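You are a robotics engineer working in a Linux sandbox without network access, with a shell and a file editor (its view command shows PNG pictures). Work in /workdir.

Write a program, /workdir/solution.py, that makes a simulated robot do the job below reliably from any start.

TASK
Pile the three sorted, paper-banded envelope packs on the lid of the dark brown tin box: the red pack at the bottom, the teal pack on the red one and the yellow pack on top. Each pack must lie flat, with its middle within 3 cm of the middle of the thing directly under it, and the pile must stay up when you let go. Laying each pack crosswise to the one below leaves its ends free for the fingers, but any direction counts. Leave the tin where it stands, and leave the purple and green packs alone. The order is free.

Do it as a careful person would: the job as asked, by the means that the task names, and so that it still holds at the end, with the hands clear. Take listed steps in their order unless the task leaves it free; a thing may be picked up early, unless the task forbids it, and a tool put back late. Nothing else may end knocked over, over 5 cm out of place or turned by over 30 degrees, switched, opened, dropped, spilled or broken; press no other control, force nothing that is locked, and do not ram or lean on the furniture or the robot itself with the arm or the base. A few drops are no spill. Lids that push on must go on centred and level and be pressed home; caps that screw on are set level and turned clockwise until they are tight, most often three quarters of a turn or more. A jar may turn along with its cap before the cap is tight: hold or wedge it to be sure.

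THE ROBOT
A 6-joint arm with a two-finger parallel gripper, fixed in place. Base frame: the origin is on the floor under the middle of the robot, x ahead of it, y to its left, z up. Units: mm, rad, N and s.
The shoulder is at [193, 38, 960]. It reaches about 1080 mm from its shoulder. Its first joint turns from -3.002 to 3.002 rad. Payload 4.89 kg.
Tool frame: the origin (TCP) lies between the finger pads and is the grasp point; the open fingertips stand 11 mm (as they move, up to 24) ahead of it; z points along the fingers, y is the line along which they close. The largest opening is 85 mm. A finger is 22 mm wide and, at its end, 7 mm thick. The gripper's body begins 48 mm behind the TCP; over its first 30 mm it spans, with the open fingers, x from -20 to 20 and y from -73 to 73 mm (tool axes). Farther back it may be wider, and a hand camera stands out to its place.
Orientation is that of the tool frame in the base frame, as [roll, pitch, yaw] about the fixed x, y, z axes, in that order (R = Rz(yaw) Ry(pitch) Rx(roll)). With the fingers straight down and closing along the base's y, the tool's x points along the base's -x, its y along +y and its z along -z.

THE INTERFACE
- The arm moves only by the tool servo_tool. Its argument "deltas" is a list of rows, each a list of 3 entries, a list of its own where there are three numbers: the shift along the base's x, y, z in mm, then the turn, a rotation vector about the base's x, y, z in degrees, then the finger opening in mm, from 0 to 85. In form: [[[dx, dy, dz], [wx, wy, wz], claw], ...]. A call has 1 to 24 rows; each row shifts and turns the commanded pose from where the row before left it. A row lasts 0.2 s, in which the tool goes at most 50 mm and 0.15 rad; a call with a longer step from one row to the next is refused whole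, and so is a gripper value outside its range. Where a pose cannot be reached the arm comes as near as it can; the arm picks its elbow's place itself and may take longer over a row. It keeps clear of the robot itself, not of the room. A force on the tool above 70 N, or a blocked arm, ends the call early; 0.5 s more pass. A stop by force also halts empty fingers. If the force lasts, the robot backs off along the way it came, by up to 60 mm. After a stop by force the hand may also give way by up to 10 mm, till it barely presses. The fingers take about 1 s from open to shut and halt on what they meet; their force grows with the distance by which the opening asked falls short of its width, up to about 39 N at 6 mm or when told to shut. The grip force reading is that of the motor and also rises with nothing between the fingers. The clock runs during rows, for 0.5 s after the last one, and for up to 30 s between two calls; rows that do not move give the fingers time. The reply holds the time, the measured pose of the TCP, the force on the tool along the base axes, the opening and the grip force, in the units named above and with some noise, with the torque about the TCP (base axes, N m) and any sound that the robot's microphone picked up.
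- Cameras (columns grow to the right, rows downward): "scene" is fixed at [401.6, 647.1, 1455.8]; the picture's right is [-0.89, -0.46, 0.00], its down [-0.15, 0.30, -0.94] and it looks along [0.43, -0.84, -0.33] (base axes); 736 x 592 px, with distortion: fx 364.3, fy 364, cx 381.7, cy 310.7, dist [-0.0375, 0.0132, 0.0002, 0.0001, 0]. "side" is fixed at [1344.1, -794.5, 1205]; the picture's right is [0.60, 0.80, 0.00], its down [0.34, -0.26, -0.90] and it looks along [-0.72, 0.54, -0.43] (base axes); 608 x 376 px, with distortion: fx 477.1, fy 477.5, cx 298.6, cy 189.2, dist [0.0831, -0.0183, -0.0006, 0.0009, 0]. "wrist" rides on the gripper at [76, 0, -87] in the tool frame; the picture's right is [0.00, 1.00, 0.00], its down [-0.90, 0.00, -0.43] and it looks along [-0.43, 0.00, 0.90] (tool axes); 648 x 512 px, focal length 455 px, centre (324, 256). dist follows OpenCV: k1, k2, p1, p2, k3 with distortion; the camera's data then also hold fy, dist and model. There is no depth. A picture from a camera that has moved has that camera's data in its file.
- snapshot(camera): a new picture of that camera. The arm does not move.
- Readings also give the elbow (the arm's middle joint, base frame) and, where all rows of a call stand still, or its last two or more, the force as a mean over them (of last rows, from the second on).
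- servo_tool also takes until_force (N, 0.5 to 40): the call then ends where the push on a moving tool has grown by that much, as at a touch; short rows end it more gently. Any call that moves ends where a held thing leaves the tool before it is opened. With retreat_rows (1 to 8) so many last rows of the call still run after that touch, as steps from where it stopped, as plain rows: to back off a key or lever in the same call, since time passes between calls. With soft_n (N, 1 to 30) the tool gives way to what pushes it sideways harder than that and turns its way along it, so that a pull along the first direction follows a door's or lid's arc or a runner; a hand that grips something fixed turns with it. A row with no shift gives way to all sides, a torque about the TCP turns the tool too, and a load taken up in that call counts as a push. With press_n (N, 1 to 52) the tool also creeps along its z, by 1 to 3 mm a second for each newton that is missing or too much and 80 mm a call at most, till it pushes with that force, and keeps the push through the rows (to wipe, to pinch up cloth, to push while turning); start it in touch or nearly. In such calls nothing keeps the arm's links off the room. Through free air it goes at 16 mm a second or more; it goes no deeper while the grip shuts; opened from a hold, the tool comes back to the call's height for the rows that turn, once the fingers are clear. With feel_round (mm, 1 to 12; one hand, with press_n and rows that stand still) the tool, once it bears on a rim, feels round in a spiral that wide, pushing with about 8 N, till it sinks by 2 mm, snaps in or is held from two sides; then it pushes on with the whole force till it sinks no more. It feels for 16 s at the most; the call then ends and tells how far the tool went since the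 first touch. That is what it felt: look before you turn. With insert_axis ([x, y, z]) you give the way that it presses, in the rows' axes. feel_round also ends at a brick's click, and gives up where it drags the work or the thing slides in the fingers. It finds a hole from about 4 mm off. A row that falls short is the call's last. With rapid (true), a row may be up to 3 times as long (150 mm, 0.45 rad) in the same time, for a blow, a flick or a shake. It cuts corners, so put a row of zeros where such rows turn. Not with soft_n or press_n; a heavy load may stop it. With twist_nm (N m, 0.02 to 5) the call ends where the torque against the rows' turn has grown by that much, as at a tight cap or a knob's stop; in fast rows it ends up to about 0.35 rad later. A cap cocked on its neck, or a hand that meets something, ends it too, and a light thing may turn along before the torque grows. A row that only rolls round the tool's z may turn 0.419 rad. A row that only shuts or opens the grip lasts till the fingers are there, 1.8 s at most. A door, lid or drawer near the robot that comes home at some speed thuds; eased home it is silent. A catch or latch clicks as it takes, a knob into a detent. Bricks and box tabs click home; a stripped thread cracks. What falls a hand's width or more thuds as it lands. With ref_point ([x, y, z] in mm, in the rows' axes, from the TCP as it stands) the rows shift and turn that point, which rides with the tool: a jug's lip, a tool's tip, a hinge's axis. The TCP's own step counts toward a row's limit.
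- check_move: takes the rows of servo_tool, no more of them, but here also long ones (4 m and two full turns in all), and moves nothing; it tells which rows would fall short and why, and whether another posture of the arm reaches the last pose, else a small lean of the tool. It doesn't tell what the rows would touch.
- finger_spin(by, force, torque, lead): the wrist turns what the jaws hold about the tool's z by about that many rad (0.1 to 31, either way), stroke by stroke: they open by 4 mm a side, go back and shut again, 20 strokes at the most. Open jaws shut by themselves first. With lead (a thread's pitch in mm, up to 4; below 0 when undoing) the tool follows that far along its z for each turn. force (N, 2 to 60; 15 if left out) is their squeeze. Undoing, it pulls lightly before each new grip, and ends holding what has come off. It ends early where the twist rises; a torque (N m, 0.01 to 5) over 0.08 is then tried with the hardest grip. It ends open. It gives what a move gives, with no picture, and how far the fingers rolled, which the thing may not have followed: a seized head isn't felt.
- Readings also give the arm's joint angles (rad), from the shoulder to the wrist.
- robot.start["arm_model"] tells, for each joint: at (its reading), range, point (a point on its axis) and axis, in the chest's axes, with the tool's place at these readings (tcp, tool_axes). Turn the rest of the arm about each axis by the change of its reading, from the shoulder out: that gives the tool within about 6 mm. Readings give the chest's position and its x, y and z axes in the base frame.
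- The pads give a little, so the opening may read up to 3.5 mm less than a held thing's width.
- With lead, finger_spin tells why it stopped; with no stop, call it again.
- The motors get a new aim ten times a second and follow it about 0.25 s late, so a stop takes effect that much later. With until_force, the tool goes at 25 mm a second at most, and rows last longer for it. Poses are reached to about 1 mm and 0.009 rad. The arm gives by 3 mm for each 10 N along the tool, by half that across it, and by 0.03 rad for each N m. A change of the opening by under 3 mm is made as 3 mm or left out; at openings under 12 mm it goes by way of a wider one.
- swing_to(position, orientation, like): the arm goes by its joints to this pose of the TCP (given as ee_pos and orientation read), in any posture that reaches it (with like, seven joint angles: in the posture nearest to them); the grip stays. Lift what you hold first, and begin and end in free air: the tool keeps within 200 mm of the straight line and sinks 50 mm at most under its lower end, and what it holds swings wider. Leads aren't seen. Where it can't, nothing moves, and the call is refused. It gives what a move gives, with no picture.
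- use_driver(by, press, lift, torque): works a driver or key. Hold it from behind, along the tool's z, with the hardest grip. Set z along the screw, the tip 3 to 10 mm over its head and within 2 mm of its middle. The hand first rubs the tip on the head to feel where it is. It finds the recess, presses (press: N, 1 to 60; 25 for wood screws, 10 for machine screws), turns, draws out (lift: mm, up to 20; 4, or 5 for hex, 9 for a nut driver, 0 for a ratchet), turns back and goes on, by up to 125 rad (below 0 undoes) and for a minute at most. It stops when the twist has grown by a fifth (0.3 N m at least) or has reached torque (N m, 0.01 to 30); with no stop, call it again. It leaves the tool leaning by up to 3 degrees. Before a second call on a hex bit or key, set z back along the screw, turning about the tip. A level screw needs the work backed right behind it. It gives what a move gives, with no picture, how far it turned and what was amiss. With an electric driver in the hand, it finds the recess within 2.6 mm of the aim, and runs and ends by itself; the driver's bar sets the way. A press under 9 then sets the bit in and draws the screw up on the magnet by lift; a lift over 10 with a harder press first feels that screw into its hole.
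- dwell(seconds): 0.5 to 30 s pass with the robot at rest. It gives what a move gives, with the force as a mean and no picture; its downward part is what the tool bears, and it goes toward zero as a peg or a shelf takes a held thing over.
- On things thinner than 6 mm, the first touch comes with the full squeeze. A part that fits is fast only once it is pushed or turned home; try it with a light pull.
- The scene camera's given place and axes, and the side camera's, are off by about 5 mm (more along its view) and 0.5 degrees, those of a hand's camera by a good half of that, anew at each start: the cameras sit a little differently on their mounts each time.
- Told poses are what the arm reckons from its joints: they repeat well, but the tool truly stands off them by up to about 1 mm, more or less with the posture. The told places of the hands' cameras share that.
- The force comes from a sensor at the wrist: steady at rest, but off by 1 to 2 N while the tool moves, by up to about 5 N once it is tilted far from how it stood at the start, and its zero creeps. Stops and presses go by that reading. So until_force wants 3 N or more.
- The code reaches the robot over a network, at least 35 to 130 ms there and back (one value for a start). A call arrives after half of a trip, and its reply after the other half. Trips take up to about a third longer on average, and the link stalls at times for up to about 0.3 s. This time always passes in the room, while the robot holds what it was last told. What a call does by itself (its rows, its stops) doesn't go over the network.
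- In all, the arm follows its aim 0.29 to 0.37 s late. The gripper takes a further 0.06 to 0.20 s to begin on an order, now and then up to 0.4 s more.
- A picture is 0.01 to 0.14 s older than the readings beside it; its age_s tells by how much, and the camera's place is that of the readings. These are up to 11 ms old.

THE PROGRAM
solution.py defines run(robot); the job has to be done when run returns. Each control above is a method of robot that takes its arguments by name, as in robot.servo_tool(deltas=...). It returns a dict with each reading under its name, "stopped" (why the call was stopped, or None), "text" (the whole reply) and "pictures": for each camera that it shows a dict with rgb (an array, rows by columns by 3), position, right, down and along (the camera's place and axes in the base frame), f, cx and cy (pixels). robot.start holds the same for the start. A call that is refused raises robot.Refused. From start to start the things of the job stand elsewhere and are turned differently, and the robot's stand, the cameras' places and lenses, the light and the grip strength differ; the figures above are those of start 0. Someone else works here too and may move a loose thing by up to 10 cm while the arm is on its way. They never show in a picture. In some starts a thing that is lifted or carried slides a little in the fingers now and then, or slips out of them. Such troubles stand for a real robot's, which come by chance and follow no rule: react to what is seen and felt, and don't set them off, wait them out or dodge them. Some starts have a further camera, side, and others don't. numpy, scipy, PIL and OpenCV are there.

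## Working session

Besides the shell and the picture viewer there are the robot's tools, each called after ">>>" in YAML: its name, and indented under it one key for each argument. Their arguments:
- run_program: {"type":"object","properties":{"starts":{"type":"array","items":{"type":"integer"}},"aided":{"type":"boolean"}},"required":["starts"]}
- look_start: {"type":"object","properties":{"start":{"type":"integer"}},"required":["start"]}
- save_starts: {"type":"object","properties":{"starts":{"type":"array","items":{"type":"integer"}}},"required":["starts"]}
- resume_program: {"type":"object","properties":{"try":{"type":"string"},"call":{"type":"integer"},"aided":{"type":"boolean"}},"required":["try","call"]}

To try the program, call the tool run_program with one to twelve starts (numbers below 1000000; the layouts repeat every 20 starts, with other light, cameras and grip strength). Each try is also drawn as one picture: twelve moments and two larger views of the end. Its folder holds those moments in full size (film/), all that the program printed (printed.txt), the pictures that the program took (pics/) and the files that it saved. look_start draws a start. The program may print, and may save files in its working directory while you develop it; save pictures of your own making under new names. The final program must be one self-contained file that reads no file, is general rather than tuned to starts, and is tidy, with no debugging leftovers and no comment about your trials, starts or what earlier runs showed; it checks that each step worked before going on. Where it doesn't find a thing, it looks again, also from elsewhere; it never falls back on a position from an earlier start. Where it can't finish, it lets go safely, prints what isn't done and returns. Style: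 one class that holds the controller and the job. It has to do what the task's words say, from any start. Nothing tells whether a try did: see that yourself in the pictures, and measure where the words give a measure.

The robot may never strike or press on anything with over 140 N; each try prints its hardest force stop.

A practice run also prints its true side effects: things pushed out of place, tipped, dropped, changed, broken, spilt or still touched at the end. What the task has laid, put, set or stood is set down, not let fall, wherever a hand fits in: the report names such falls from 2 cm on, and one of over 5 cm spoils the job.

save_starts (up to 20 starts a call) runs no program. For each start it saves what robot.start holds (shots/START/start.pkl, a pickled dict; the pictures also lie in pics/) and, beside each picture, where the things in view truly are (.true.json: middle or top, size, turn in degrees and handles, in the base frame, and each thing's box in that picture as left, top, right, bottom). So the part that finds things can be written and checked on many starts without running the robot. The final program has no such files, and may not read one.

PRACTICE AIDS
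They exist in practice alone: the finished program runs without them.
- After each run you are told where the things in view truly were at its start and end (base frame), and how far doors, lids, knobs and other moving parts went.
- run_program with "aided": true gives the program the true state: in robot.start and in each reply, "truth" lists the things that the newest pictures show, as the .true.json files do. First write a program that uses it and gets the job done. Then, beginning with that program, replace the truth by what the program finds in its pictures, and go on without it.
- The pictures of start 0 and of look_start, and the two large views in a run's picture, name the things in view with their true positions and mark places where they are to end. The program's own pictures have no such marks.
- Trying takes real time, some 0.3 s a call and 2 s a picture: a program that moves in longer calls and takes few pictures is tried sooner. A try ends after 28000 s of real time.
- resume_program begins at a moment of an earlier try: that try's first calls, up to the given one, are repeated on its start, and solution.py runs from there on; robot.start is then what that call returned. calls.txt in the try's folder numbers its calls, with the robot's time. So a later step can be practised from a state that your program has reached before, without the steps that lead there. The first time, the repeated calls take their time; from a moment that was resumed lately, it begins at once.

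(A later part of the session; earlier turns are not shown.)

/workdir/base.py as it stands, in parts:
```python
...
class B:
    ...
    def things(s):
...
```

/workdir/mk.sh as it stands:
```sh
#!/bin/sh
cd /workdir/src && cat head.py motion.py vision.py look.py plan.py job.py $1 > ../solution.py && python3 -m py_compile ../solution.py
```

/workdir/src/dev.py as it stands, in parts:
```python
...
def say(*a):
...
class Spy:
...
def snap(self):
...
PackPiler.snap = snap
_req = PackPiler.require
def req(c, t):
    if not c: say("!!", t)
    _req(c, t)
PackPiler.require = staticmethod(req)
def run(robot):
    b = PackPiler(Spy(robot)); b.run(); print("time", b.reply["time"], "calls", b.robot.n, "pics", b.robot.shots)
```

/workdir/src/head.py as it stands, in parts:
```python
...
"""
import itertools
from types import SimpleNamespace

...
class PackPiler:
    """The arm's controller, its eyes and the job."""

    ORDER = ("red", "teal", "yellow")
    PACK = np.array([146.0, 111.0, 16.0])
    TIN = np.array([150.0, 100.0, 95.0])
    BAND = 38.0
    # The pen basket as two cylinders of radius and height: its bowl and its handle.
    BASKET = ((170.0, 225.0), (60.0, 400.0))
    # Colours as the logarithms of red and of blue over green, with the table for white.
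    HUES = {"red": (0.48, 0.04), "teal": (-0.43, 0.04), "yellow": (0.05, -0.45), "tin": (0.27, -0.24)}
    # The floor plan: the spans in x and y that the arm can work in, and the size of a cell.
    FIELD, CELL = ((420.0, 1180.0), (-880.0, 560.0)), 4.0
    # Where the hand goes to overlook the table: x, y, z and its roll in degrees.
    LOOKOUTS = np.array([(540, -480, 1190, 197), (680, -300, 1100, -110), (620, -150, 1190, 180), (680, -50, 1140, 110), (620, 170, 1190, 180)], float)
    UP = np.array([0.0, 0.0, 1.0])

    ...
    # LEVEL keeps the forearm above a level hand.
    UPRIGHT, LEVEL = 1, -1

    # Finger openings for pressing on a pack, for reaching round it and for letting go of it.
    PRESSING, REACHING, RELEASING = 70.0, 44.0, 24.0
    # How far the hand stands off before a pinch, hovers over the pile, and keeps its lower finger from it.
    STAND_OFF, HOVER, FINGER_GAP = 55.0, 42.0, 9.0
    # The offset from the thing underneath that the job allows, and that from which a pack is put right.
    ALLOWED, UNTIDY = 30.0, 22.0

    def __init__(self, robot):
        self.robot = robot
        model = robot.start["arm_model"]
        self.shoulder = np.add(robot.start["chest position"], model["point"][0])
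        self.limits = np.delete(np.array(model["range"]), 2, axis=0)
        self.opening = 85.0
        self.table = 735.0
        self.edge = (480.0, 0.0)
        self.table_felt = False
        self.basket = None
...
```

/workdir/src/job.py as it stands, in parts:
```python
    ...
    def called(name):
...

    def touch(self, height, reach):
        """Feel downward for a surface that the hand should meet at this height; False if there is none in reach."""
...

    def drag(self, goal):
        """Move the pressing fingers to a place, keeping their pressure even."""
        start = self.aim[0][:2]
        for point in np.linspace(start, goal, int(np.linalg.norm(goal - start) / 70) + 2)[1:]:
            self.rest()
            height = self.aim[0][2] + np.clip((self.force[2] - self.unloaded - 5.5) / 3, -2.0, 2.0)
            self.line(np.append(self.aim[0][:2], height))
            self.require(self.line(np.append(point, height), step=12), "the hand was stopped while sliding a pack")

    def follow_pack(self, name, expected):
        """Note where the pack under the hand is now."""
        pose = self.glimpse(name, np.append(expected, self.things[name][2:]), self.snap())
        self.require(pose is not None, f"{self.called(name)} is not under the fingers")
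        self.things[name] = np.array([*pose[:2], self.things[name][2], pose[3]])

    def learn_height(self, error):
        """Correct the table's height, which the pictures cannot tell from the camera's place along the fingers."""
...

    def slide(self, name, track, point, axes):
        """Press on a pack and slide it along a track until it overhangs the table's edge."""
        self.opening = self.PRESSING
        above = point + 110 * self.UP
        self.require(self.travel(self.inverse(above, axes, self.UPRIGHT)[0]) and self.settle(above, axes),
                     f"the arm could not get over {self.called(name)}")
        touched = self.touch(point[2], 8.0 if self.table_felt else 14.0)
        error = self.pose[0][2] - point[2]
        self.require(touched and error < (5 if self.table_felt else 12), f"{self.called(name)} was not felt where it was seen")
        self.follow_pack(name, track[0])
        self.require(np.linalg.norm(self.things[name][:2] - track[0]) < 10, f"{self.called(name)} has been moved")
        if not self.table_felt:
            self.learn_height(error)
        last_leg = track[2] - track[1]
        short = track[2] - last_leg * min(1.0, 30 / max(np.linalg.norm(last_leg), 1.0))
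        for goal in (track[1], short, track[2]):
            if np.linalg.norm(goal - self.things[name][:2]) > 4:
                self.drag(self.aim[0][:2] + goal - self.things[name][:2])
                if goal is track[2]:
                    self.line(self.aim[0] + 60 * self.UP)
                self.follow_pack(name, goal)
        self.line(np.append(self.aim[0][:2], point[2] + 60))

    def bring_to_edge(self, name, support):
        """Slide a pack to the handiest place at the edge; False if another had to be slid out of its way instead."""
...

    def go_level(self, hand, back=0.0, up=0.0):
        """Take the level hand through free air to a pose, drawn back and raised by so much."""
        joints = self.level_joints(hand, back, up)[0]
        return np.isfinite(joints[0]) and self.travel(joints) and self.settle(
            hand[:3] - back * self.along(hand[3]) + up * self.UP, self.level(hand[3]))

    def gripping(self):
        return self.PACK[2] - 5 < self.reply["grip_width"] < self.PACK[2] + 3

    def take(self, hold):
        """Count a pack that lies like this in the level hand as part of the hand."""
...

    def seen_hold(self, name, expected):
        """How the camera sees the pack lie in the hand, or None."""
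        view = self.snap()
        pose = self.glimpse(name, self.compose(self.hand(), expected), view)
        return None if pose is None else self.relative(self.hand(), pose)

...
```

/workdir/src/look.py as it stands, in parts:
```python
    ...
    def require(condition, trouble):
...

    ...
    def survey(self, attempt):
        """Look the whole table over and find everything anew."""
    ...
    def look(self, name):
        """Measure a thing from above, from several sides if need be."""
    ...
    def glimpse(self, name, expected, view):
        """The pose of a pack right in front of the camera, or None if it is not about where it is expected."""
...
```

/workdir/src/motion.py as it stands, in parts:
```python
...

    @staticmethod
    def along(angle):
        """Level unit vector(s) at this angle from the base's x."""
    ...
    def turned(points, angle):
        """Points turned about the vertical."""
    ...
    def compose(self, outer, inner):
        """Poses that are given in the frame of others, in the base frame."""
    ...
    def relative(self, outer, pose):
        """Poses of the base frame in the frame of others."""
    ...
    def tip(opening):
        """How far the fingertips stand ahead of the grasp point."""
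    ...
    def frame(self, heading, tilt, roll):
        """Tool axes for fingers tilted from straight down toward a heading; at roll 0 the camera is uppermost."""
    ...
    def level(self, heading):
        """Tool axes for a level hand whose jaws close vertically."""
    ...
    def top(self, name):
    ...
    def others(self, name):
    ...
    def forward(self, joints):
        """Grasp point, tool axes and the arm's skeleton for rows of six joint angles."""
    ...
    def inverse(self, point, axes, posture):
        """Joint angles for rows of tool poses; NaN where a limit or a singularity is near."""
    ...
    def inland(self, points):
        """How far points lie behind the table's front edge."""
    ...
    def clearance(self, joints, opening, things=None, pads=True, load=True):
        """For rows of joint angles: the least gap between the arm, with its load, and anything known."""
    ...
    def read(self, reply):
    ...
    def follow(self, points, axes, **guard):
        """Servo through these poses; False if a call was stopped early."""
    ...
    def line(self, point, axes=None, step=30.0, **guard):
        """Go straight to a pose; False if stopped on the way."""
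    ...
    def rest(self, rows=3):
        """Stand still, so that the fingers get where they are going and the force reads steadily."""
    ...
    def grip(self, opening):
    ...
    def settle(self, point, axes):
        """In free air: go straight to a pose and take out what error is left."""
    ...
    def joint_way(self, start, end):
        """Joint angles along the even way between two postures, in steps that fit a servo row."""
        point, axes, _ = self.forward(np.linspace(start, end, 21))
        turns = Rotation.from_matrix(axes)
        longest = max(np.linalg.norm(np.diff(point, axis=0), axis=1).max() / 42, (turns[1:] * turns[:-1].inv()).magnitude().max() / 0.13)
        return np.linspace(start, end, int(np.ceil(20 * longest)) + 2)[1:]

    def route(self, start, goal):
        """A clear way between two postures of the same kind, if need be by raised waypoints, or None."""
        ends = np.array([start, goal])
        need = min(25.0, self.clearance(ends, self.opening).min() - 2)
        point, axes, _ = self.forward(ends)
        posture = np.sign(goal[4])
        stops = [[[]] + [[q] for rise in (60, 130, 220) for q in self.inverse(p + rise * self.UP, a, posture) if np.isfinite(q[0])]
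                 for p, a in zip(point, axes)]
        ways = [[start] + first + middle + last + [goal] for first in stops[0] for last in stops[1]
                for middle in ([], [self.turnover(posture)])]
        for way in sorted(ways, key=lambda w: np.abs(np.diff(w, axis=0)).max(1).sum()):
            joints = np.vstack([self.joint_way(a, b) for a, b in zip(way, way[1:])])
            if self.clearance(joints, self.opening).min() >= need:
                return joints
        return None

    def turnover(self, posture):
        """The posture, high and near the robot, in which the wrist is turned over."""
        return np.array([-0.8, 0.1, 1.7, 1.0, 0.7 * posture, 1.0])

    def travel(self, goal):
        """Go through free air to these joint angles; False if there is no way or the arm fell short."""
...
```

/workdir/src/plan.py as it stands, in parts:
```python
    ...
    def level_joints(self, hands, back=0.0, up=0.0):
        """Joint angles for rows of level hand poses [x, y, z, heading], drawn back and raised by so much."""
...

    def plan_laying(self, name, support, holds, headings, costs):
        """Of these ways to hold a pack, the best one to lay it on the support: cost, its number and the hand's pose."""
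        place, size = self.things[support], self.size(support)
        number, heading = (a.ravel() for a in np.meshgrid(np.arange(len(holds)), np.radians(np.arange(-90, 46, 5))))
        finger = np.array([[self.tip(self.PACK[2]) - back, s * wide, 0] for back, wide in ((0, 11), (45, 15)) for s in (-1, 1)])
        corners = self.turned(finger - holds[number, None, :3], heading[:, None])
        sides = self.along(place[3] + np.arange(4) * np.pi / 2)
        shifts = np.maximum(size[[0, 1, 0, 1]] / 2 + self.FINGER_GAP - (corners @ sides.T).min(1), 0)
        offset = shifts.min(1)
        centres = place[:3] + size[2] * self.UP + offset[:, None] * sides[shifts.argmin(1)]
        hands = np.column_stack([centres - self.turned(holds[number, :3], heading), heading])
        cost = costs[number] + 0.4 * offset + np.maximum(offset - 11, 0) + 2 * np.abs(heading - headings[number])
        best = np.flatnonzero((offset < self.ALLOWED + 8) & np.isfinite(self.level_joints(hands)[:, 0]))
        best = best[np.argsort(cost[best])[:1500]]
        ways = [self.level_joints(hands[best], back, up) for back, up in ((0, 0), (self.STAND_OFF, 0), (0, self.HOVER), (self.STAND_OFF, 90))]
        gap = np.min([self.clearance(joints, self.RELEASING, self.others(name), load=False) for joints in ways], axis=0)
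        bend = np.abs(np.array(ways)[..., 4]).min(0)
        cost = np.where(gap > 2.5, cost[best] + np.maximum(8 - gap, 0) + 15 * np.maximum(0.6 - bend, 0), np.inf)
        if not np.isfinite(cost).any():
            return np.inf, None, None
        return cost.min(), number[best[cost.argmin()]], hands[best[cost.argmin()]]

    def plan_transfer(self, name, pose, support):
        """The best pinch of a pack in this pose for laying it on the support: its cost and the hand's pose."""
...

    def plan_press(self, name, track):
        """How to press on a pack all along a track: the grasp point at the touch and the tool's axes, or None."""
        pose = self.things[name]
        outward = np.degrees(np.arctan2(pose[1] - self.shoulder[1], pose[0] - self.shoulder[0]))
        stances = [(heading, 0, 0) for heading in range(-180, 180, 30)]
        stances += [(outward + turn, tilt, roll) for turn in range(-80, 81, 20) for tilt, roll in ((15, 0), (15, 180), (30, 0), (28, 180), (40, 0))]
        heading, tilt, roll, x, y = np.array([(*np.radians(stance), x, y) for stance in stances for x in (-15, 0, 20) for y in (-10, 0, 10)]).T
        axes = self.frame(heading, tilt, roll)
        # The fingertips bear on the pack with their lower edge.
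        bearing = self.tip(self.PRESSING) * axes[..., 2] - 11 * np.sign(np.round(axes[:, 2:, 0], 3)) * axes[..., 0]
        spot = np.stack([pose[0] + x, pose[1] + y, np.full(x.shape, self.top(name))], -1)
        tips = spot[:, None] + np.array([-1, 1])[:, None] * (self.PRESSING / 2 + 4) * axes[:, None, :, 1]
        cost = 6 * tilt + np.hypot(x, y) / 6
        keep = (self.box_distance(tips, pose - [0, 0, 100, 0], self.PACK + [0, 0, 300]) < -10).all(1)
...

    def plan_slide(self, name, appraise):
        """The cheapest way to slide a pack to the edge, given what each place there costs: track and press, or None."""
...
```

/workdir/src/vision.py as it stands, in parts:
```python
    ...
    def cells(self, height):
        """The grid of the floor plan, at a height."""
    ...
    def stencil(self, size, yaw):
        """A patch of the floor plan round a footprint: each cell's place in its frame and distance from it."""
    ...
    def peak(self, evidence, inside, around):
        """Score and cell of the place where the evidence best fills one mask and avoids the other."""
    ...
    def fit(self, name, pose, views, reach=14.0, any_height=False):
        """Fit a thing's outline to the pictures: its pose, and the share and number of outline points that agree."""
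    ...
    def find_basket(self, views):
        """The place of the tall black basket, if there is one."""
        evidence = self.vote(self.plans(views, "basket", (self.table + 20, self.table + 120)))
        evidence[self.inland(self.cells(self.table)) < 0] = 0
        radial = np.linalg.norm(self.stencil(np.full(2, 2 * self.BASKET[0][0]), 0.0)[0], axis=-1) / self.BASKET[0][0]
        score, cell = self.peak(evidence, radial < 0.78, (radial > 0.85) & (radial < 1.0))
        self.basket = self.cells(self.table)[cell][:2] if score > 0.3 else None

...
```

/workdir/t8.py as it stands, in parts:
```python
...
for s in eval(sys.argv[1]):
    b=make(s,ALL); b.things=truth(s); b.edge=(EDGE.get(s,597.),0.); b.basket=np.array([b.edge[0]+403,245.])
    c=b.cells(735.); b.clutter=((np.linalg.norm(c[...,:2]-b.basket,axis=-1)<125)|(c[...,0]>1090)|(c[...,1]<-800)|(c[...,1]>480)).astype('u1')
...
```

```bash
cd /workdir && python3 - <<'EOF'
import re
def sub(f,a,b,n=1):
    s=open('src/'+f).read(); assert s.count(a)>=1,(f,a); open('src/'+f,'w').write(s.replace(a,b) if n==0 else s.replace(a,b,n))
sub('head.py','''    # The pen basket as two cylinders of radius and height: its bowl and its handle.
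    BASKET = ((170.0, 225.0), (60.0, 400.0))''','''    # The pen basket: the radius of its foot, and cylinders (radius, height) round its bowl, pens and handle.
    BASKET_FOOT, BASKET = 135.0, ((155.0, 170.0), (115.0, 270.0), (60.0, 400.0))''')
sub('head.py','import itertools\n','import contextlib\nimport itertools\n')
sub('vision.py','''self.table + 20, self.table + 120)))''','''self.table + 15, self.table + 110)))''')
sub('vision.py','''        radial = np.linalg.norm(self.stencil(np.full(2, 2 * self.BASKET[0][0]), 0.0)[0], axis=-1) / self.BASKET[0][0]
        score, cell = self.peak(evidence, radial < 0.78, (radial > 0.85) & (radial < 1.0))
        self.basket = self.cells(self.table)[cell][:2] if score > 0.3 else None''','''        local = self.stencil(np.full(2, 2 * self.BASKET_FOOT), 0.0)[0] / self.BASKET_FOOT
        radial = np.linalg.norm(local, axis=-1)
        front = local[..., 0] < -0.4 * radial
        score, cell = self.peak(evidence, front & (radial < 1), front & (radial > 1) & (radial < 1.25))
        self.basket = self.cells(self.table)[cell][:2] if score > 0.5 else None''')
sub('vision.py','"""The place of the tall black basket, if there is one."""','"""The place of the tall black basket, if there is one, by the front of its foot."""')
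s=open('src/motion.py').read()
a=s.index('    def route(self'); b=s.index('    def turnover')
s=s[:a]+'''    def route(self, start, goal):
        """A clear way between two postures of the same kind, if need be with a rise at either end, or None."""
        ends, posture = np.array([start, goal]), np.sign(goal[4])
        need = min(22.0, self.clearance(ends, self.opening).min() - 4)
        ladders = [self.inverse(point + np.arange(30, 241, 30)[:, None] * self.UP, axes, posture)
                   for point, axes in zip(*self.forward(ends)[:2])]
        rises, descents = ([list(ladder[:rungs]) for rungs in (0, 1, 2, 4, 6, 8) if np.isfinite(ladder[:rungs]).all()]
                           for ladder in ladders)
        detours = [[]] if self.held is not None else [[], [self.turnover(posture)]]
        ways = [[start] + rise + detour + descent[::-1] + [goal] for rise in rises for detour in detours for descent in descents]
        for way in sorted(ways, key=lambda w: np.abs(np.diff(w, axis=0)).max(1).sum()):
            joints = np.vstack([self.joint_way(a, b) for a, b in zip(way, way[1:])])
            if self.clearance(joints, self.opening).min() >= need:
                return joints
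        return None

'''+s[b:]
s=s.replace('''int(np.ceil(20 * longest)) + 2)[1:]''','''int(20 * longest) + 2)[1:]''')
s=s.replace('''        posture = np.sign(goal[4])
        if np.sign(self.joints[4]) != posture:''','''        if not np.isfinite(goal).all():
            return False
        posture = np.sign(goal[4])
        if np.sign(self.joints[4]) != posture:''')
a=s.index('    @staticmethod\n    def half_turn'); b=s.index('    @staticmethod\n    def tip')
s=s[:a]+s[b:]
open('src/motion.py','w').write(s)

s=open('src/plan.py').read()
s=s.replace('def plan_laying(self, name, support, holds, headings, costs):','def plan_laying(self, name, support, holds, headings, costs, finger_gap=FINGER_GAP):')
s=s.replace('/ 2 + self.FINGER_GAP -','/ 2 + finger_gap -')
a=s.index('    def plan_press'); b=s.index('    def plan_slide')
s=s[:a]+'''    def stances(self, spot, opening):
        """Tool axes with the fingers more or less down, and the grasp points that put their lowest edge on a spot."""
        outward = np.degrees(np.arctan2(*(spot - self.shoulder)[1::-1]))
        stances = [(heading, 0, 0) for heading in range(-180, 180, 30)]
        stances += [(outward + turn, tilt, roll) for turn in range(-80, 81, 20)
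                    for tilt, roll in ((15, 0), (15, 180), (30, 0), (28, 180), (40, 0))]
        axes = self.frame(*np.radians(stances).T)
        return spot - self.tip(opening) * axes[..., 2] + 11 * np.sign(np.round(axes[:, 2:, 0], 3)) * axes[..., 0], axes

    def best_stance(self, name, points, axes, cost, shifts, opening, least_gap):
        """Of these tool poses, the best one for working on a pack through these shifts, or None."""
        joints = self.inverse(points[:, None] + shifts, axes[:, None], self.UPRIGHT)
        gap = self.clearance(joints.reshape(-1, 6), opening, self.others(name)).reshape(joints.shape[:2])
        usable = (gap.min(1) > least_gap) & (np.abs(np.diff(joints, axis=1)).max((1, 2)) < 1.0)
        if not usable.any():
            return None
        cost = cost + 6 * np.arccos(np.minimum(-axes[:, 2, 2], 1)) + np.maximum(14 - gap, 0).mean(1)
        cost += np.abs(joints[:, 0, 5]) / 3 + 10 * np.maximum(0.7 - joints[:, 0, 2], 0)
        best = np.argmin(np.where(usable, cost, np.inf))
        return points[best], axes[best]

    def plan_press(self, name, track):
        """How to press on a pack all along a track: the grasp point at the touch and the tool's axes, or None."""
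        pose = self.things[name]
        points, axes = self.stances(np.append(pose[:2], self.top(name)), self.PRESSING)
        aside = np.repeat(list(itertools.product((-15, 0, 20), (-14, 0, 14), (0,))), len(points), axis=0)
        points, axes = np.tile(points, (9, 1)) + aside, np.tile(axes, (9, 1, 1))
        tips = pose[:3] + aside[:, None] + np.array([[-1], [1]]) * (self.PRESSING / 2 + 4) * axes[:, None, :, 1]
        keep = (np.abs(self.turned(tips - pose[:3], -pose[3])) < self.PACK / 2 - [10, 10, 0]).all((1, 2))
        keep &= (self.inland(tips[..., :2] + track[-1] - track[0]) > 12).all(1)
        shifts = np.vstack([np.linspace(a, b, 8) for a, b in zip(track, track[1:])]) - track[0]
        shifts = np.vstack([[(0, 0, 110), (0, 0, 55)], np.pad(shifts, ((0, 0), (0, 1))), [(*shifts[-1], 60)]])
        return self.best_stance(name, points[keep], axes[keep], np.linalg.norm(aside[keep], axis=1) / 6, shifts, self.PRESSING, 9)

'''+s[b:]
open('src/plan.py','w').write(s)

s=open('src/job.py').read()
a=s.index('    def drag'); b=s.index('    def follow_pack')
s=s[:a]+'''    def drag(self, goal):
        """Move the pressing fingers to a place, keeping their pressure even."""
        start = self.aim[0][:2]
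        for point in np.linspace(start, goal, int(np.linalg.norm(goal - start) / 60) + 2)[1:]:
            height = self.aim[0][2] + np.clip((self.force[2] - self.unloaded - 5.5) / 4, -2.5, 2.5)
            self.require(self.line(np.append(point, height), step=12), "the hand was stopped while sliding a pack")

'''+s[b:]
s=s.replace('''        self.require(touched and error < (5 if self.table_felt else 12), f"{self.called(name)} was not felt where it was seen")''',
'''        self.require(touched and error < 25, f"{self.called(name)} was not felt where it was seen")''')
s=s.replace('''        if not self.table_felt:
            self.learn_height(error)
''','''        if not self.table_felt and error < 12:
            self.learn_height(error)
        self.line(self.aim[0] - 2 * self.UP)
''')
s=s.replace('''                if goal is track[2]:
                    self.line(self.aim[0] + 60 * self.UP)
                self.follow_pack(name, goal)
        self.line(np.append(self.aim[0][:2], point[2] + 60))
''','''                self.follow_pack(name, goal)
        self.line(self.aim[0] + 60 * self.UP)
''')
a=s.index('    def go_level'); b=s.index('    def gripping')
s=s[:a]+'''    def go_level(self, hand, back=0.0, up=0.0):
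        """Take the level hand through free air to a pose, drawn back and raised by so much."""
        return self.travel(self.level_joints(hand, back, up)[0]) and self.settle(
            hand[:3] - back * self.along(hand[3]) + up * self.UP, self.level(hand[3]))

'''+s[b:]
a=s.index('    def seen_hold')
s=s[:a]+'''    def seen_hold(self, name, expected, view):
        """How the camera sees the pack lie in the hand."""
        self.require(self.gripping(), f"{self.called(name)} is not in the fingers")
        pose = self.glimpse(name, self.compose(self.hand(), expected), view)
        self.require(pose is not None, f"{self.called(name)} does not lie in the fingers as it should")
        return self.relative(self.hand(), pose)

    def pinch(self, name, hand):
        """Pinch an overhanging pack. Gives its pose in the hand, as it is and as the camera sees it."""
        self.opening = self.REACHING
        self.require(self.go_level(hand, self.STAND_OFF), f"the arm could not get in front of {self.called(name)}")
        self.require(self.line(hand[:3], step=5, until_force=5), f"the fingers met something at {self.called(name)}")
        self.grip(0.0)
        hold = self.relative(self.hand(), self.things[name])
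        hold[2] = -self.PACK[2] / 2
        seen = self.seen_hold(name, hold, self.snap())
        self.require(np.linalg.norm(seen[:2] - hold[:2]) < 12, f"{self.called(name)} has been moved")
        self.take(hold)
        self.origin = hand
        del self.things[name]
        return hold, seen

    def lift(self, height):
        """Raise the pinched pack to a height, and take it in over the table as far as there is room."""
        rise = np.linspace(15, height - self.origin[2], 12)[:, None]
        for reach in (70, 45, 20, 0):
            way = self.origin + rise * np.append(self.UP, 0) + np.minimum(rise - 15, reach) * np.append(self.along(self.edge[1]), 0)
            if self.clearance(self.level_joints(way), self.PACK[2]).min() > 7:
                break
        self.line(way[0, :3], step=5)
        self.follow(way[1:, :3], self.level(way[1:, 3]))

    def let_go(self):
        """Open the level hand a little, draw it back and raise it."""
        self.held = None
        self.grip(max(self.opening, self.RELEASING))
        self.rest(2)
        self.line(self.aim[0] - self.STAND_OFF * self.aim[1][:, 2], step=8)
        self.line(self.aim[0] + 90 * self.UP)

    def lay(self, name, support, hold, seen):
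        """Carry the pinched pack to the pile and set it down on the support."""
        self.lift(self.top(support) + self.PACK[2] / 2 + self.HOVER)
        finger_gap, bias = self.FINGER_GAP, (hold - seen) * [1, 1, 0, 1]
        for _ in range(5):
            self.require(self.gripping(), f"{self.called(name)} is not in the fingers")
            hand = self.plan_laying(name, support, hold[None], self.hand()[3:], np.zeros(1), finger_gap)[2]
            self.require(hand is not None, f"{self.called(name)} cannot be laid as it is held")
            self.require(self.go_level(hand, up=self.HOVER), "the arm could not get over the pile")
            view = self.snap()
            now = self.seen_hold(name, seen, view)
            place, share, _ = self.fit(support, self.things[support], [view])
            self.require(share > 0.3 and np.linalg.norm(place[:2] - self.things[support][:2]) < 20,
                         f"{self.called(support)} has been moved")
            if np.linalg.norm(now[:2] - seen[:2]) < 3:
                touched = self.touch(hand[2], 10.0)
                now = self.seen_hold(name, seen, self.snap())
                self.require(touched, f"{self.called(support)} was not felt under {self.called(name)}")
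                if self.pose[0][2] > hand[2] + 4:  # The lower finger has come down on the support.
                    finger_gap += 4
                elif np.linalg.norm(now[:2] - seen[:2]) < 7:
                    self.things[name] = self.compose(self.hand(), now + bias)
                    self.things[name][2] = self.top(support)
                    return self.let_go()
                self.line(hand[:3] + self.HOVER * self.UP, step=15)
            seen, hold = now, np.array([*(now + bias)[:2], hold[2], (now + bias)[3]])
            self.take(hold)
        raise RuntimeError(f"{self.called(name)} did not come to lie on {self.called(support)}")

    def nudge(self, name, support):
        """Push a pack by its side toward the middle of its support; False if the hand cannot get there."""
        pose = self.things[name]
        middle = self.relative(pose, self.things[support])[:2]
        side = np.argmax(np.abs(middle))
        way = self.turned(np.sign(middle[side]) * np.eye(3)[side], pose[3])
        points, axes = self.stances(pose[:3] + 6 * self.UP - (self.PACK[side] / 2 + 10) * way, 0.0)
        shifts = np.array([70 * self.UP - 20 * way, -20 * way, abs(middle[side]) * way])
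        plan = self.best_stance(name, points, axes, 4 * np.abs(axes[..., 0] @ way), shifts, 0.0, 3)
        if plan:
            (above, beside, end), axes = plan[0] + shifts, plan[1]
            self.opening = 0.0
            self.require(self.travel(self.inverse(above, axes, self.UPRIGHT)[0]) and self.settle(above, axes)
                         and self.line(beside, until_force=4) and self.line(end, step=3, until_force=5),
                         f"the hand was stopped while putting {self.called(name)} right")
            self.line(end - 10 * way)
            self.line(self.aim[0] + 70 * self.UP)
        return bool(plan)

    def back_off(self):
        """After trouble: lay back what the hand holds, and get the hand clear."""
        if self.held is not None and self.gripping():
            self.line(self.aim[0] + 25 * self.UP)
            if self.go_level(self.origin, up=70):
                self.touch(self.origin[2], 10.0)
                self.let_go()
        elif self.held is None and abs(self.pose[1][2, 2]) < 0.2:
            self.let_go()
        else:
            self.held = None
            self.line(np.append(self.aim[0][:2], max(self.aim[0][2], self.table + 220)))

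    def pile(self):
        """What lies in the pile in the right order, from the tin up."""
        pile = ["tin"] if "tin" in self.things else []
        for name in self.ORDER:
            if not pile or name not in self.things or abs(self.things[name][2] - self.top(pile[-1])) > 4:
                break
            pile.append(name)
        return pile

    def offset(self, name, support):
        return np.linalg.norm(self.things[name][:2] - self.things[support][:2])

    def advance(self):
        """Check the top of the pile and take the next step; True if the pile stands finished."""
        pile = self.pile()
        self.require(pile, "the tin was not found")
        support = pile[-1]
        self.look(support)
        if len(pile) > 1:
            if self.offset(support, pile[-2]) > self.UNTIDY and self.nudge(support, pile[-2]):
                return False
            self.require(self.offset(support, pile[-2]) < self.ALLOWED, f"{self.called(support)} lies too far off the middle")
        if len(pile) > len(self.ORDER):
            return True
        name = self.ORDER[len(pile) - 1]
        self.require(name in self.things, f"{self.called(name)} was not found")
        if self.bring_to_edge(name, support):
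            hand = self.plan_transfer(name, self.things[name], support)[1]
            self.require(hand is not None, f"{self.called(name)} cannot be pinched where it lies")
            self.lay(name, support, *self.pinch(name, hand))
        return False

    def report(self):
        """Print, for each pack, how it lies or that it is not in its place."""
        pile = self.pile()
        for name, support in zip(self.ORDER, ("tin",) + self.ORDER):
            if name not in pile:
                print(f"Not done: {self.called(name)} is not on {self.called(support)}.")
            else:
                offset = self.offset(name, support)
                print(f"{'Done' if offset < self.ALLOWED else 'Not done'}: {self.called(name)} lies "
                      f"{offset:.0f} mm from the middle of {self.called(support)}.")

    def run(self):
        """Look, take one step, and look again, until the pile stands."""
        for attempt in range(self.ROUNDS):
            try:
                self.survey(attempt)
                if self.advance():
                    break
            except (RuntimeError, self.robot.Refused) as trouble:
                print(f"Looking again: {trouble}.")
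                with contextlib.suppress(self.robot.Refused):
                    self.back_off()
        self.report()


def run(robot):
    PackPiler(robot).run()
'''
open('src/job.py','w').write(s)
sub('head.py','''    ALLOWED, UNTIDY = 30.0, 22.0
''','''    ALLOWED, UNTIDY = 30.0, 22.0
    # How often the table is looked over before the job is given up.
    ROUNDS = 14
''')
sub('dev.py','''    if not c: say("!!", t)
''','''    if not c:
        say("!!", t); TROUBLES.append(t)
        if len(TROUBLES) > 3: raise KeyboardInterrupt
''')
sub('dev.py','_req = PackPiler.require','TROUBLES = []\n_req = PackPiler.require')
sub('dev.py','''b = PackPiler(Spy(robot)); b.run(); print''','''b = PackPiler(Spy(robot))
    try: b.run()
    except KeyboardInterrupt: print("DEV ABORT", TROUBLES[-1])
    print''')
EOF
sed -i 's/b.basket=np.array(\[b.edge\[0\]+403,245.\])/b.basket=np.array([b.edge[0]+395,276. if s in (1,11,14) else 232.])/; s/<125)/<135)/; s/b.half_turn(\(.*\)\[sup\]\[3\]))/(\1[sup][3]+np.pi\/2)%np.pi-np.pi\/2)/' t8.py; tail -2 t8.py | cut -c1-400; ./mk.sh dev.py; (python3 t8.py '(0,1,2,3,4,5,6,7,8,9)' > v/p1.txt 2>&1 &  python3 t8.py '(11,14,10,12,13,15,16,17,18,19)' > v/p2.txt 2>&1; wait); cat v/p1.txt v/p2.txt
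```

```text
        b.things[n]=b.compose(lay,hold)
        print('  ',n,*tr,'tilt %.0f'%np.degrees(np.arccos(-ax[2,2])),'| pinch h %.0f'%np.degrees(hand[3]),'tip',tipl,'cost %.1f'%cost,'| lay h %.0f'%np.degrees(lay[3]),'rel yaw %.0f'%np.degrees((b.things[n][3]-b.things[sup][3]+np.pi/2)%np.pi-np.pi/2),'off %.1f gap %.1f'%(b.offset(n,sup),gap),'t %.1f'%(time.time()-t0)); sup=n
LAYOUT 0 tin [ 800. -364.] -111
   red [ 905. -206.] [ 785. -166.] [ 624. -156.] tilt 0 | pinch h -38 tip [-49.  31.] cost 3.7 | lay h -25 rel yaw -56 off 2.0 gap 9.1 t 0.6
   teal [ 729. -634.] [ 729. -634.] [ 624. -634.] tilt 15 | pinch h -45 tip [-52.  35.] cost 11.1 | lay h -65 rel yaw -32 off 9.8 gap 7.2 t 4.1
   yellow [834.  47.] [794.  47.] [624. 147.] tilt 0 | pinch h 0 tip [-52.  34.] cost 12.8 | lay h -65 rel yaw -45 off 11.1 gap 10.0 t 9.9
LAYOUT 1 tin [ 865. -192.] -129
   red [863.  87.] [863.  87.] [624.  37.] tilt 15 | pinch h -30 tip [-49.  31.] cost 3.0 | lay h -40 rel yaw -61 off 1.5 gap 8.9 t 0.8
   teal [ 728. -370.] [ 728. -370.] [ 624. -370.] tilt 0 | pinch h -22 tip [-52. -34.] cost 21.4 | lay h 10 rel yaw 42 off 14.3 gap 3.4 t 10.6
   yellow [675. 259.] [675. 259.] [624. 259.] tilt 0 | pinch h 0 tip [-52.  34.] cost 16.5 | lay h -55 rel yaw -88 off 11.5 gap 4.5 t 7.6
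LAYOUT 2 tin [ 725. -379.] -19
   red [ 833. -182.] [ 833. -182.] [ 624. -157.] tilt 0 | pinch h -38 tip [-52. -34.] cost 10.5 | lay h -10 rel yaw 47 off 8.4 gap 9.0 t 1.3
   teal [ 747. -601.] [ 747. -601.] [ 624. -576.] tilt 15 | pinch h -22 tip [-49.  31.] cost 11.1 | lay h -70 rel yaw -75 off 10.8 gap 4.7 t 3.6
   yellow [805. -11.] [805. -11.] [624.  14.] tilt 0 | pinch h -22 tip [-52. -34.] cost 15.2 | lay h -15 rel yaw 55 off 11.4 gap 3.9 t 8.1
LAYOUT 3 tin [ 621. -253.] -90
   red [680. -57.] [680. -57.] [575. -57.] tilt 0 | pinch h -38 tip [-49.  31.] cost 5.9 | lay h -20 rel yaw -72 off 6.9 gap 9.7 t 0.3
   teal [ 815. -336.] [ 775. -416.] [ 575. -511.] tilt 0 | pinch h -30 tip [-52.  35.] cost 15.9 | lay h -45 rel yaw -32 off 12.5 gap 4.7 t 6.0
   yellow [652. 190.] [652. 190.] [575. 215.] tilt 0 | pinch h 7 tip [-52.  34.] cost 13.0 | lay h -55 rel yaw -48 off 11.3 gap 10.0 t 6.1
LAYOUT 4 tin [ 811. -349.] -153
   red [ 868. -177.] [ 868. -177.] [ 624. -227.] tilt 0 | pinch h -38 tip [-49.  31.] cost 4.1 | lay h -65 rel yaw -54 off 1.7 gap 9.0 t 0.5
   teal [ 787. -615.] [ 787. -615.] [ 624. -540.] tilt 28 | pinch h 38 tip [-52.  34.] cost 21.1 | lay h -45 rel yaw -55 off 12.6 gap 4.7 t 7.0
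   yellow [672. -62.] [672. -62.] [624. -62.] tilt 0 | pinch h -22 tip [-52.  35.] cost 13.3 | lay h -5 rel yaw -80 off 9.7 gap 4.7 t 6.2
LAYOUT 5 tin [ 886. -216.] -162
   red [753. -74.] [753. -74.] [624. -74.] tilt 0 | pinch h -22 tip [-49.  31.] cost 5.2 | lay h -55 rel yaw -51 off 4.8 gap 9.6 t 0.7
   teal [ 651. -317.] [ 651. -317.] [ 624. -317.] tilt 0 | pinch h 38 tip [-52.  34.] cost 20.8 | lay h -45 rel yaw -50 off 13.2 gap 7.6 t 11.3
   yellow [737. 204.] [737. 204.] [624. 204.] tilt 0 | pinch h -15 tip [-52.  35.] cost 15.6 | lay h 0 rel yaw -83 off 9.9 gap 2.7 t 8.4
LAYOUT 6 tin [ 898. -356.] -168
   red [ 814. -198.] [ 734. -238.] [ 624. -223.] tilt 0 | pinch h -38 tip [-49.  31.] cost 6.1 | lay h -65 rel yaw -39 off 6.5 gap 9.4 t 0.7
   teal [ 850. -671.] [ 850. -671.] [ 624. -521.] tilt 40 | pinch h 38 tip [-52.  34.] cost 18.3 | lay h -50 rel yaw -60 off 12.4 gap 9.6 t 7.1
   yellow [661. -67.] [661. -67.] [624. -67.] tilt 0 | pinch h -30 tip [-49.  31.] cost 12.4 | lay h -10 rel yaw -72 off 11.1 gap 2.7 t 5.1
LAYOUT 7 tin [829. -87.] 145
   red [730.  89.] [730.  89.] [624.  64.] tilt 0 | pinch h -22 tip [-49. -31.] cost 7.0 | lay h 0 rel yaw 57 off 10.2 gap 9.9 t 0.8
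   teal [ 848. -265.] [ 848. -265.] [ 624. -415.] tilt 0 | pinch h -22 tip [-52.  35.] cost 13.5 | lay h -40 rel yaw -40 off 9.7 gap 4.7 t 9.2
   yellow [747. 225.] [747. 225.] [624. 225.] tilt 0 | pinch h 30 tip [-52.  34.] cost 14.2 | lay h -45 rel yaw -57 off 11.9 gap 8.7 t 8.1
LAYOUT 8 tin [ 729. -352.] 32
   red [ 795. -145.] [ 795. -145.] [ 624. -145.] tilt 0 | pinch h -30 tip [-49.  31.] cost 3.7 | lay h -55 rel yaw -57 off 1.8 gap 9.0 t 0.5
   teal [ 672. -582.] [ 672. -582.] [ 624. -582.] tilt 0 | pinch h -30 tip [-52.  35.] cost 19.8 | lay h 45 rel yaw -80 off 11.1 gap 4.7 t 4.0
   yellow [686.  66.] [686.  66.] [624.  66.] tilt 0 | pinch h -22 tip [-49.  31.] cost 8.8 | lay h -20 rel yaw -72 off 9.6 gap 4.7 t 2.2
LAYOUT 9 tin [ 723. -242.] -40
   red [866. -35.] [866. -35.] [624. -35.] tilt 0 | pinch h -30 tip [-49. -31.] cost 7.1 | lay h -10 rel yaw 60 off 10.8 gap 9.8 t 0.9
   teal [ 770. -439.] [ 770. -439.] [ 624. -439.] tilt 0 | pinch h -30 tip [-52.  35.] cost 13.7 | lay h -50 rel yaw -40 off 8.4 gap 4.2 t 6.0
   yellow [723. 204.] [723. 204.] [624. 204.] tilt 0 | pinch h 22 tip [-52.  34.] cost 13.3 | lay h -55 rel yaw -58 off 11.1 gap 9.2 t 7.6
LAYOUT 11 tin [ 825. -246.] -160
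   red [705. -49.] [705. -49.] [624. -49.] tilt 0 | pinch h -30 tip [-49.  31.] cost 4.6 | lay h -60 rel yaw -50 off 3.6 gap 9.3 t 0.7
   teal [ 949. -433.] [ 949. -433.] [ 624. -508.] tilt 28 | pinch h 38 tip [-52.  34.] cost 19.8 | lay h -40 rel yaw -48 off 13.7 gap 8.2 t 8.1
   yellow [902.  68.] [902.  68.] [624.  -7.] tilt 28 | pinch h -38 tip [-52.  35.] cost 15.9 | lay h -15 rel yaw -80 off 12.4 gap 4.7 t 9.0
LAYOUT 14 tin [ 774. -161.] 24
   red [662.  -7.] [662.  -7.] [575.  -7.] tilt 0 | pinch h -30 tip [-49.  31.] cost 5.1 | lay h -50 rel yaw -44 off 5.8 gap 9.6 t 0.4
   teal [ 702. -317.] [ 702. -317.] [ 575. -367.] tilt 0 | pinch h 38 tip [-52.  34.] cost 17.7 | lay h -40 rel yaw -58 off 12.4 gap 8.2 t 7.1
   yellow [850.  98.] [810.  58.] [575.  48.] tilt 15 | pinch h -22 tip [-52.  35.] cost 13.5 | lay h 0 rel yaw -80 off 9.7 gap 4.7 t 5.8
LAYOUT 10 tin [ 879. -245.] -170
   red [772. -51.] [772. -51.] [575. -51.] tilt 0 | pinch h -38 tip [-49.  31.] cost 7.4 | lay h -60 rel yaw -33 off 10.4 gap 9.7 t 0.3
   teal [ 700. -311.] [ 700. -311.] [ 575. -336.] tilt 0 | pinch h 38 tip [-52.  34.] cost 18.0 | lay h -45 rel yaw -60 off 12.4 gap 9.6 t 7.8
   yellow [691. 205.] [691. 205.] [575. 205.] tilt 0 | pinch h -7 tip [-52.  35.] cost 13.3 | lay h 5 rel yaw -85 off 10.2 gap 4.7 t 6.0
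LAYOUT 12 tin [ 750. -357.] 162
   red [ 661. -192.] [ 621. -152.] [575. -42.] tilt 0 | pinch h -38 tip [-52. -34.] cost 10.4 | lay h -10 rel yaw 45 off 8.6 gap 8.3 t 1.9
   teal [ 655. -508.] [ 655. -508.] [ 575. -508.] tilt 0 | pinch h -15 tip [-49.  31.] cost 15.2 | lay h -65 rel yaw -78 off 10.7 gap 4.7 t 4.4
   yellow [765.  34.] [765.  34.] [575. 159.] tilt 0 | pinch h -15 tip [-52. -34.] cost 13.4 | lay h -10 rel yaw 55 off 10.5 gap 4.7 t 7.4
LAYOUT 13 tin [ 713. -451.] 159
   red [ 813. -266.] [ 813. -266.] [ 624. -291.] tilt 0 | pinch h 38 tip [-52.  24.] cost 18.3 | lay h -55 rel yaw -72 off 11.1 gap 9.9 t 1.3
   teal [ 673. -679.] [ 673. -679.] [ 624. -679.] tilt 15 | pinch h -30 tip [-49.  31.] cost 10.1 | lay h -15 rel yaw -73 off 11.1 gap 4.7 t 2.7
   yellow [709. -81.] [709. -81.] [624.  44.] tilt 0 | pinch h -15 tip [-49.  31.] cost 11.8 | lay h -75 rel yaw -75 off 9.4 gap 4.0 t 6.9
LAYOUT 15 tin [859. -91.] -77
   red [796.  66.] [796.  66.] [624.  91.] tilt 0 | pinch h -15 tip [-46.  28.] cost 4.2 | lay h 15 rel yaw -73 off 7.8 gap 9.0 t 0.9
   teal [ 920. -383.] [ 920. -383.] [ 624. -333.] tilt 28 | pinch h -45 tip [-52.  35.] cost 13.9 | lay h -45 rel yaw -30 off 11.5 gap 4.7 t 10.1
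   yellow [768. 234.] [768. 234.] [624. 234.] tilt 0 | pinch h 7 tip [-52.  34.] cost 11.8 | lay h -45 rel yaw -52 off 10.0 gap 10.0 t 7.1
LAYOUT 16 tin [ 672. -399.] 127
   red [ 828. -127.] [ 748. -167.] [ 624. -152.] tilt 0 | pinch h -38 tip [-52. -34.] cost 8.9 | lay h -35 rel yaw 55 off 7.1 gap 9.4 t 1.3
   teal [ 843. -506.] [ 763. -586.] [ 624. -581.] tilt 28 | pinch h -38 tip [-52.  35.] cost 14.8 | lay h -70 rel yaw -35 off 9.7 gap 4.1 t 3.0
   yellow [722.   7.] [722.   7.] [624. 182.] tilt 0 | pinch h 22 tip [-52.  34.] cost 13.6 | lay h -70 rel yaw -60 off 10.9 gap 9.9 t 9.0
LAYOUT 17 tin [ 818. -186.] -32
   red [724. -29.] [724. -29.] [624.  21.] tilt 0 | pinch h -22 tip [-49. -31.] cost 7.1 | lay h 5 rel yaw 60 off 10.0 gap 9.9 t 0.8
   teal [ 855. -350.] [ 695. -390.] [ 624. -400.] tilt 15 | pinch h -53 tip [-52.  35.] cost 12.9 | lay h -55 rel yaw -30 off 10.1 gap 4.7 t 6.8
   yellow [733. 251.] [733. 251.] [624. 251.] tilt 0 | pinch h 7 tip [-52.  34.] cost 11.8 | lay h -50 rel yaw -55 off 9.5 gap 10.0 t 6.7
LAYOUT 18 tin [ 852. -370.] 110
   red [ 663. -262.] [ 663. -262.] [ 575. -262.] tilt 0 | pinch h -53 tip [-52.  35.] cost 8.3 | lay h -5 rel yaw -63 off 1.6 gap 9.8 t 0.9
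   teal [ 741. -527.] [ 741. -527.] [ 575. -527.] tilt 0 | pinch h -30 tip [-52.  35.] cost 13.0 | lay h -20 rel yaw -38 off 9.7 gap 4.7 t 6.9
   yellow [ 830. -154.] [ 830. -154.] [575. -29.] tilt 0 | pinch h -30 tip [-49.  31.] cost 7.7 | lay h -65 rel yaw -45 off 10.9 gap 9.5 t 2.0
LAYOUT 19 tin [ 797. -145.] -28
   red [711.  71.] [711.  71.] [624.  71.] tilt 0 | pinch h -22 tip [-49. -31.] cost 7.2 | lay h 5 rel yaw 56 off 10.5 gap 9.8 t 0.9
   teal [ 738. -292.] [ 738. -292.] [ 624. -292.] tilt 15 | pinch h -45 tip [-52.  35.] cost 14.0 | lay h -50 rel yaw -32 off 9.8 gap 4.0 t 5.9
   yellow [740. 339.] [740. 339.] [624. 339.] tilt 0 | pinch h 7 tip [-52.  34.] cost 12.0 | lay h -50 rel yaw -52 off 10.0 gap 10.0 t 5.7
```

>>> run_program:
  starts: [0,1,2]
  aided: true

```text
start 0: the program ran to its end; ended at 475 s after 263 calls; force stops 0; side effects: envelope pack is still touched; picture: runs/012_start0/film.png
truly, at the start (base frame, mm): envelope pack middle [905.0, -206.0, 743.0], turned 0.0 degrees; sealed keepsake tin middle [800.0, -364.0, 782.0], turned -111.0 degrees; envelope pack middle [729.0, -634.0, 743.0], turned 0.0 degrees; envelope pack middle [834.0, 47.0, 743.0], turned 0.0 degrees
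truly, at the end (base frame, mm): envelope pack middle [798.0, -362.0, 838.0], turned 17.0 degrees; sealed keepsake tin middle [800.0, -364.0, 782.0], turned -111.0 degrees; envelope pack middle [796.0, -355.0, 895.0], turned -20.0 degrees; envelope pack middle [834.0, 47.0, 743.0], turned 0.0 degrees
truly, parts that move: turning tool caddy basket turns from 0 (shut) to 360 (open) degrees: -0 at the start, -0 to -0 on the way, -0 at the end
Looking again: the teal pack does not lie in the fingers as it should.
Looking again: the teal pack cannot be laid as it is held.
Looking again: the teal pack does not lie in the fingers as it should.
DEV ABORT the teal pack does not lie in the fingers as it should
time 475.2 calls 263 pics 50

start 1: the program ran to its end; ended at 443 s after 233 calls; force stops 0; side effects: envelope pack is still touched; picture: runs/012_start1/film.png
truly, at the start (base frame, mm): envelope pack middle [863.0, 87.0, 743.0], turned 0.0 degrees; sealed keepsake tin middle [865.0, -192.0, 782.0], turned -129.0 degrees; envelope pack middle [728.0, -370.0, 743.0], turned 0.0 degrees; envelope pack middle [675.0, 259.0, 743.0], turned 0.0 degrees
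truly, at the end (base frame, mm): envelope pack middle [861.0, -193.0, 838.0], turned -12.0 degrees; sealed keepsake tin middle [865.0, -192.0, 782.0], turned -129.0 degrees; envelope pack middle [626.0, -371.0, 743.0], turned 1.0 degrees; envelope pack middle [675.0, 259.0, 743.0], turned 0.0 degrees
truly, parts that move: turning tool caddy basket turns from 0 (shut) to 360 (open) degrees: -0 at the start, -0 to -0 on the way, -0 at the end
Looking again: the teal pack does not lie in the fingers as it should.
Looking again: the teal pack does not lie in the fingers as it should.
Looking again: the teal pack does not lie in the fingers as it should.
DEV ABORT the teal pack has been moved
time 442.8 calls 233 pics 47

start 2: the program ran to its end; ended at 300 s after 168 calls; force stops 0; side effects: envelope pack is still touched; picture: runs/012_start2/film.png
truly, at the start (base frame, mm): envelope pack middle [833.0, -182.0, 743.0], turned 0.0 degrees; sealed keepsake tin middle [725.0, -379.0, 782.0], turned -19.0 degrees; envelope pack middle [747.0, -601.0, 743.0], turned 0.0 degrees; envelope pack middle [805.0, -11.0, 743.0], turned 0.0 degrees
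truly, at the end (base frame, mm): envelope pack middle [627.0, -157.0, 743.0], turned 0.0 degrees; sealed keepsake tin middle [725.0, -379.0, 782.0], turned -19.0 degrees; envelope pack middle [747.0, -601.0, 743.0], turned 0.0 degrees; envelope pack middle [805.0, -11.0, 743.0], turned 0.0 degrees
Looking again: the red pack does not lie in the fingers as it should.
Looking again: the red pack does not lie in the fingers as it should.
Looking again: the red pack does not lie in the fingers as it should.
DEV ABORT the red pack does not lie in the fingers as it should
time 300.0 calls 168 pics 34
```

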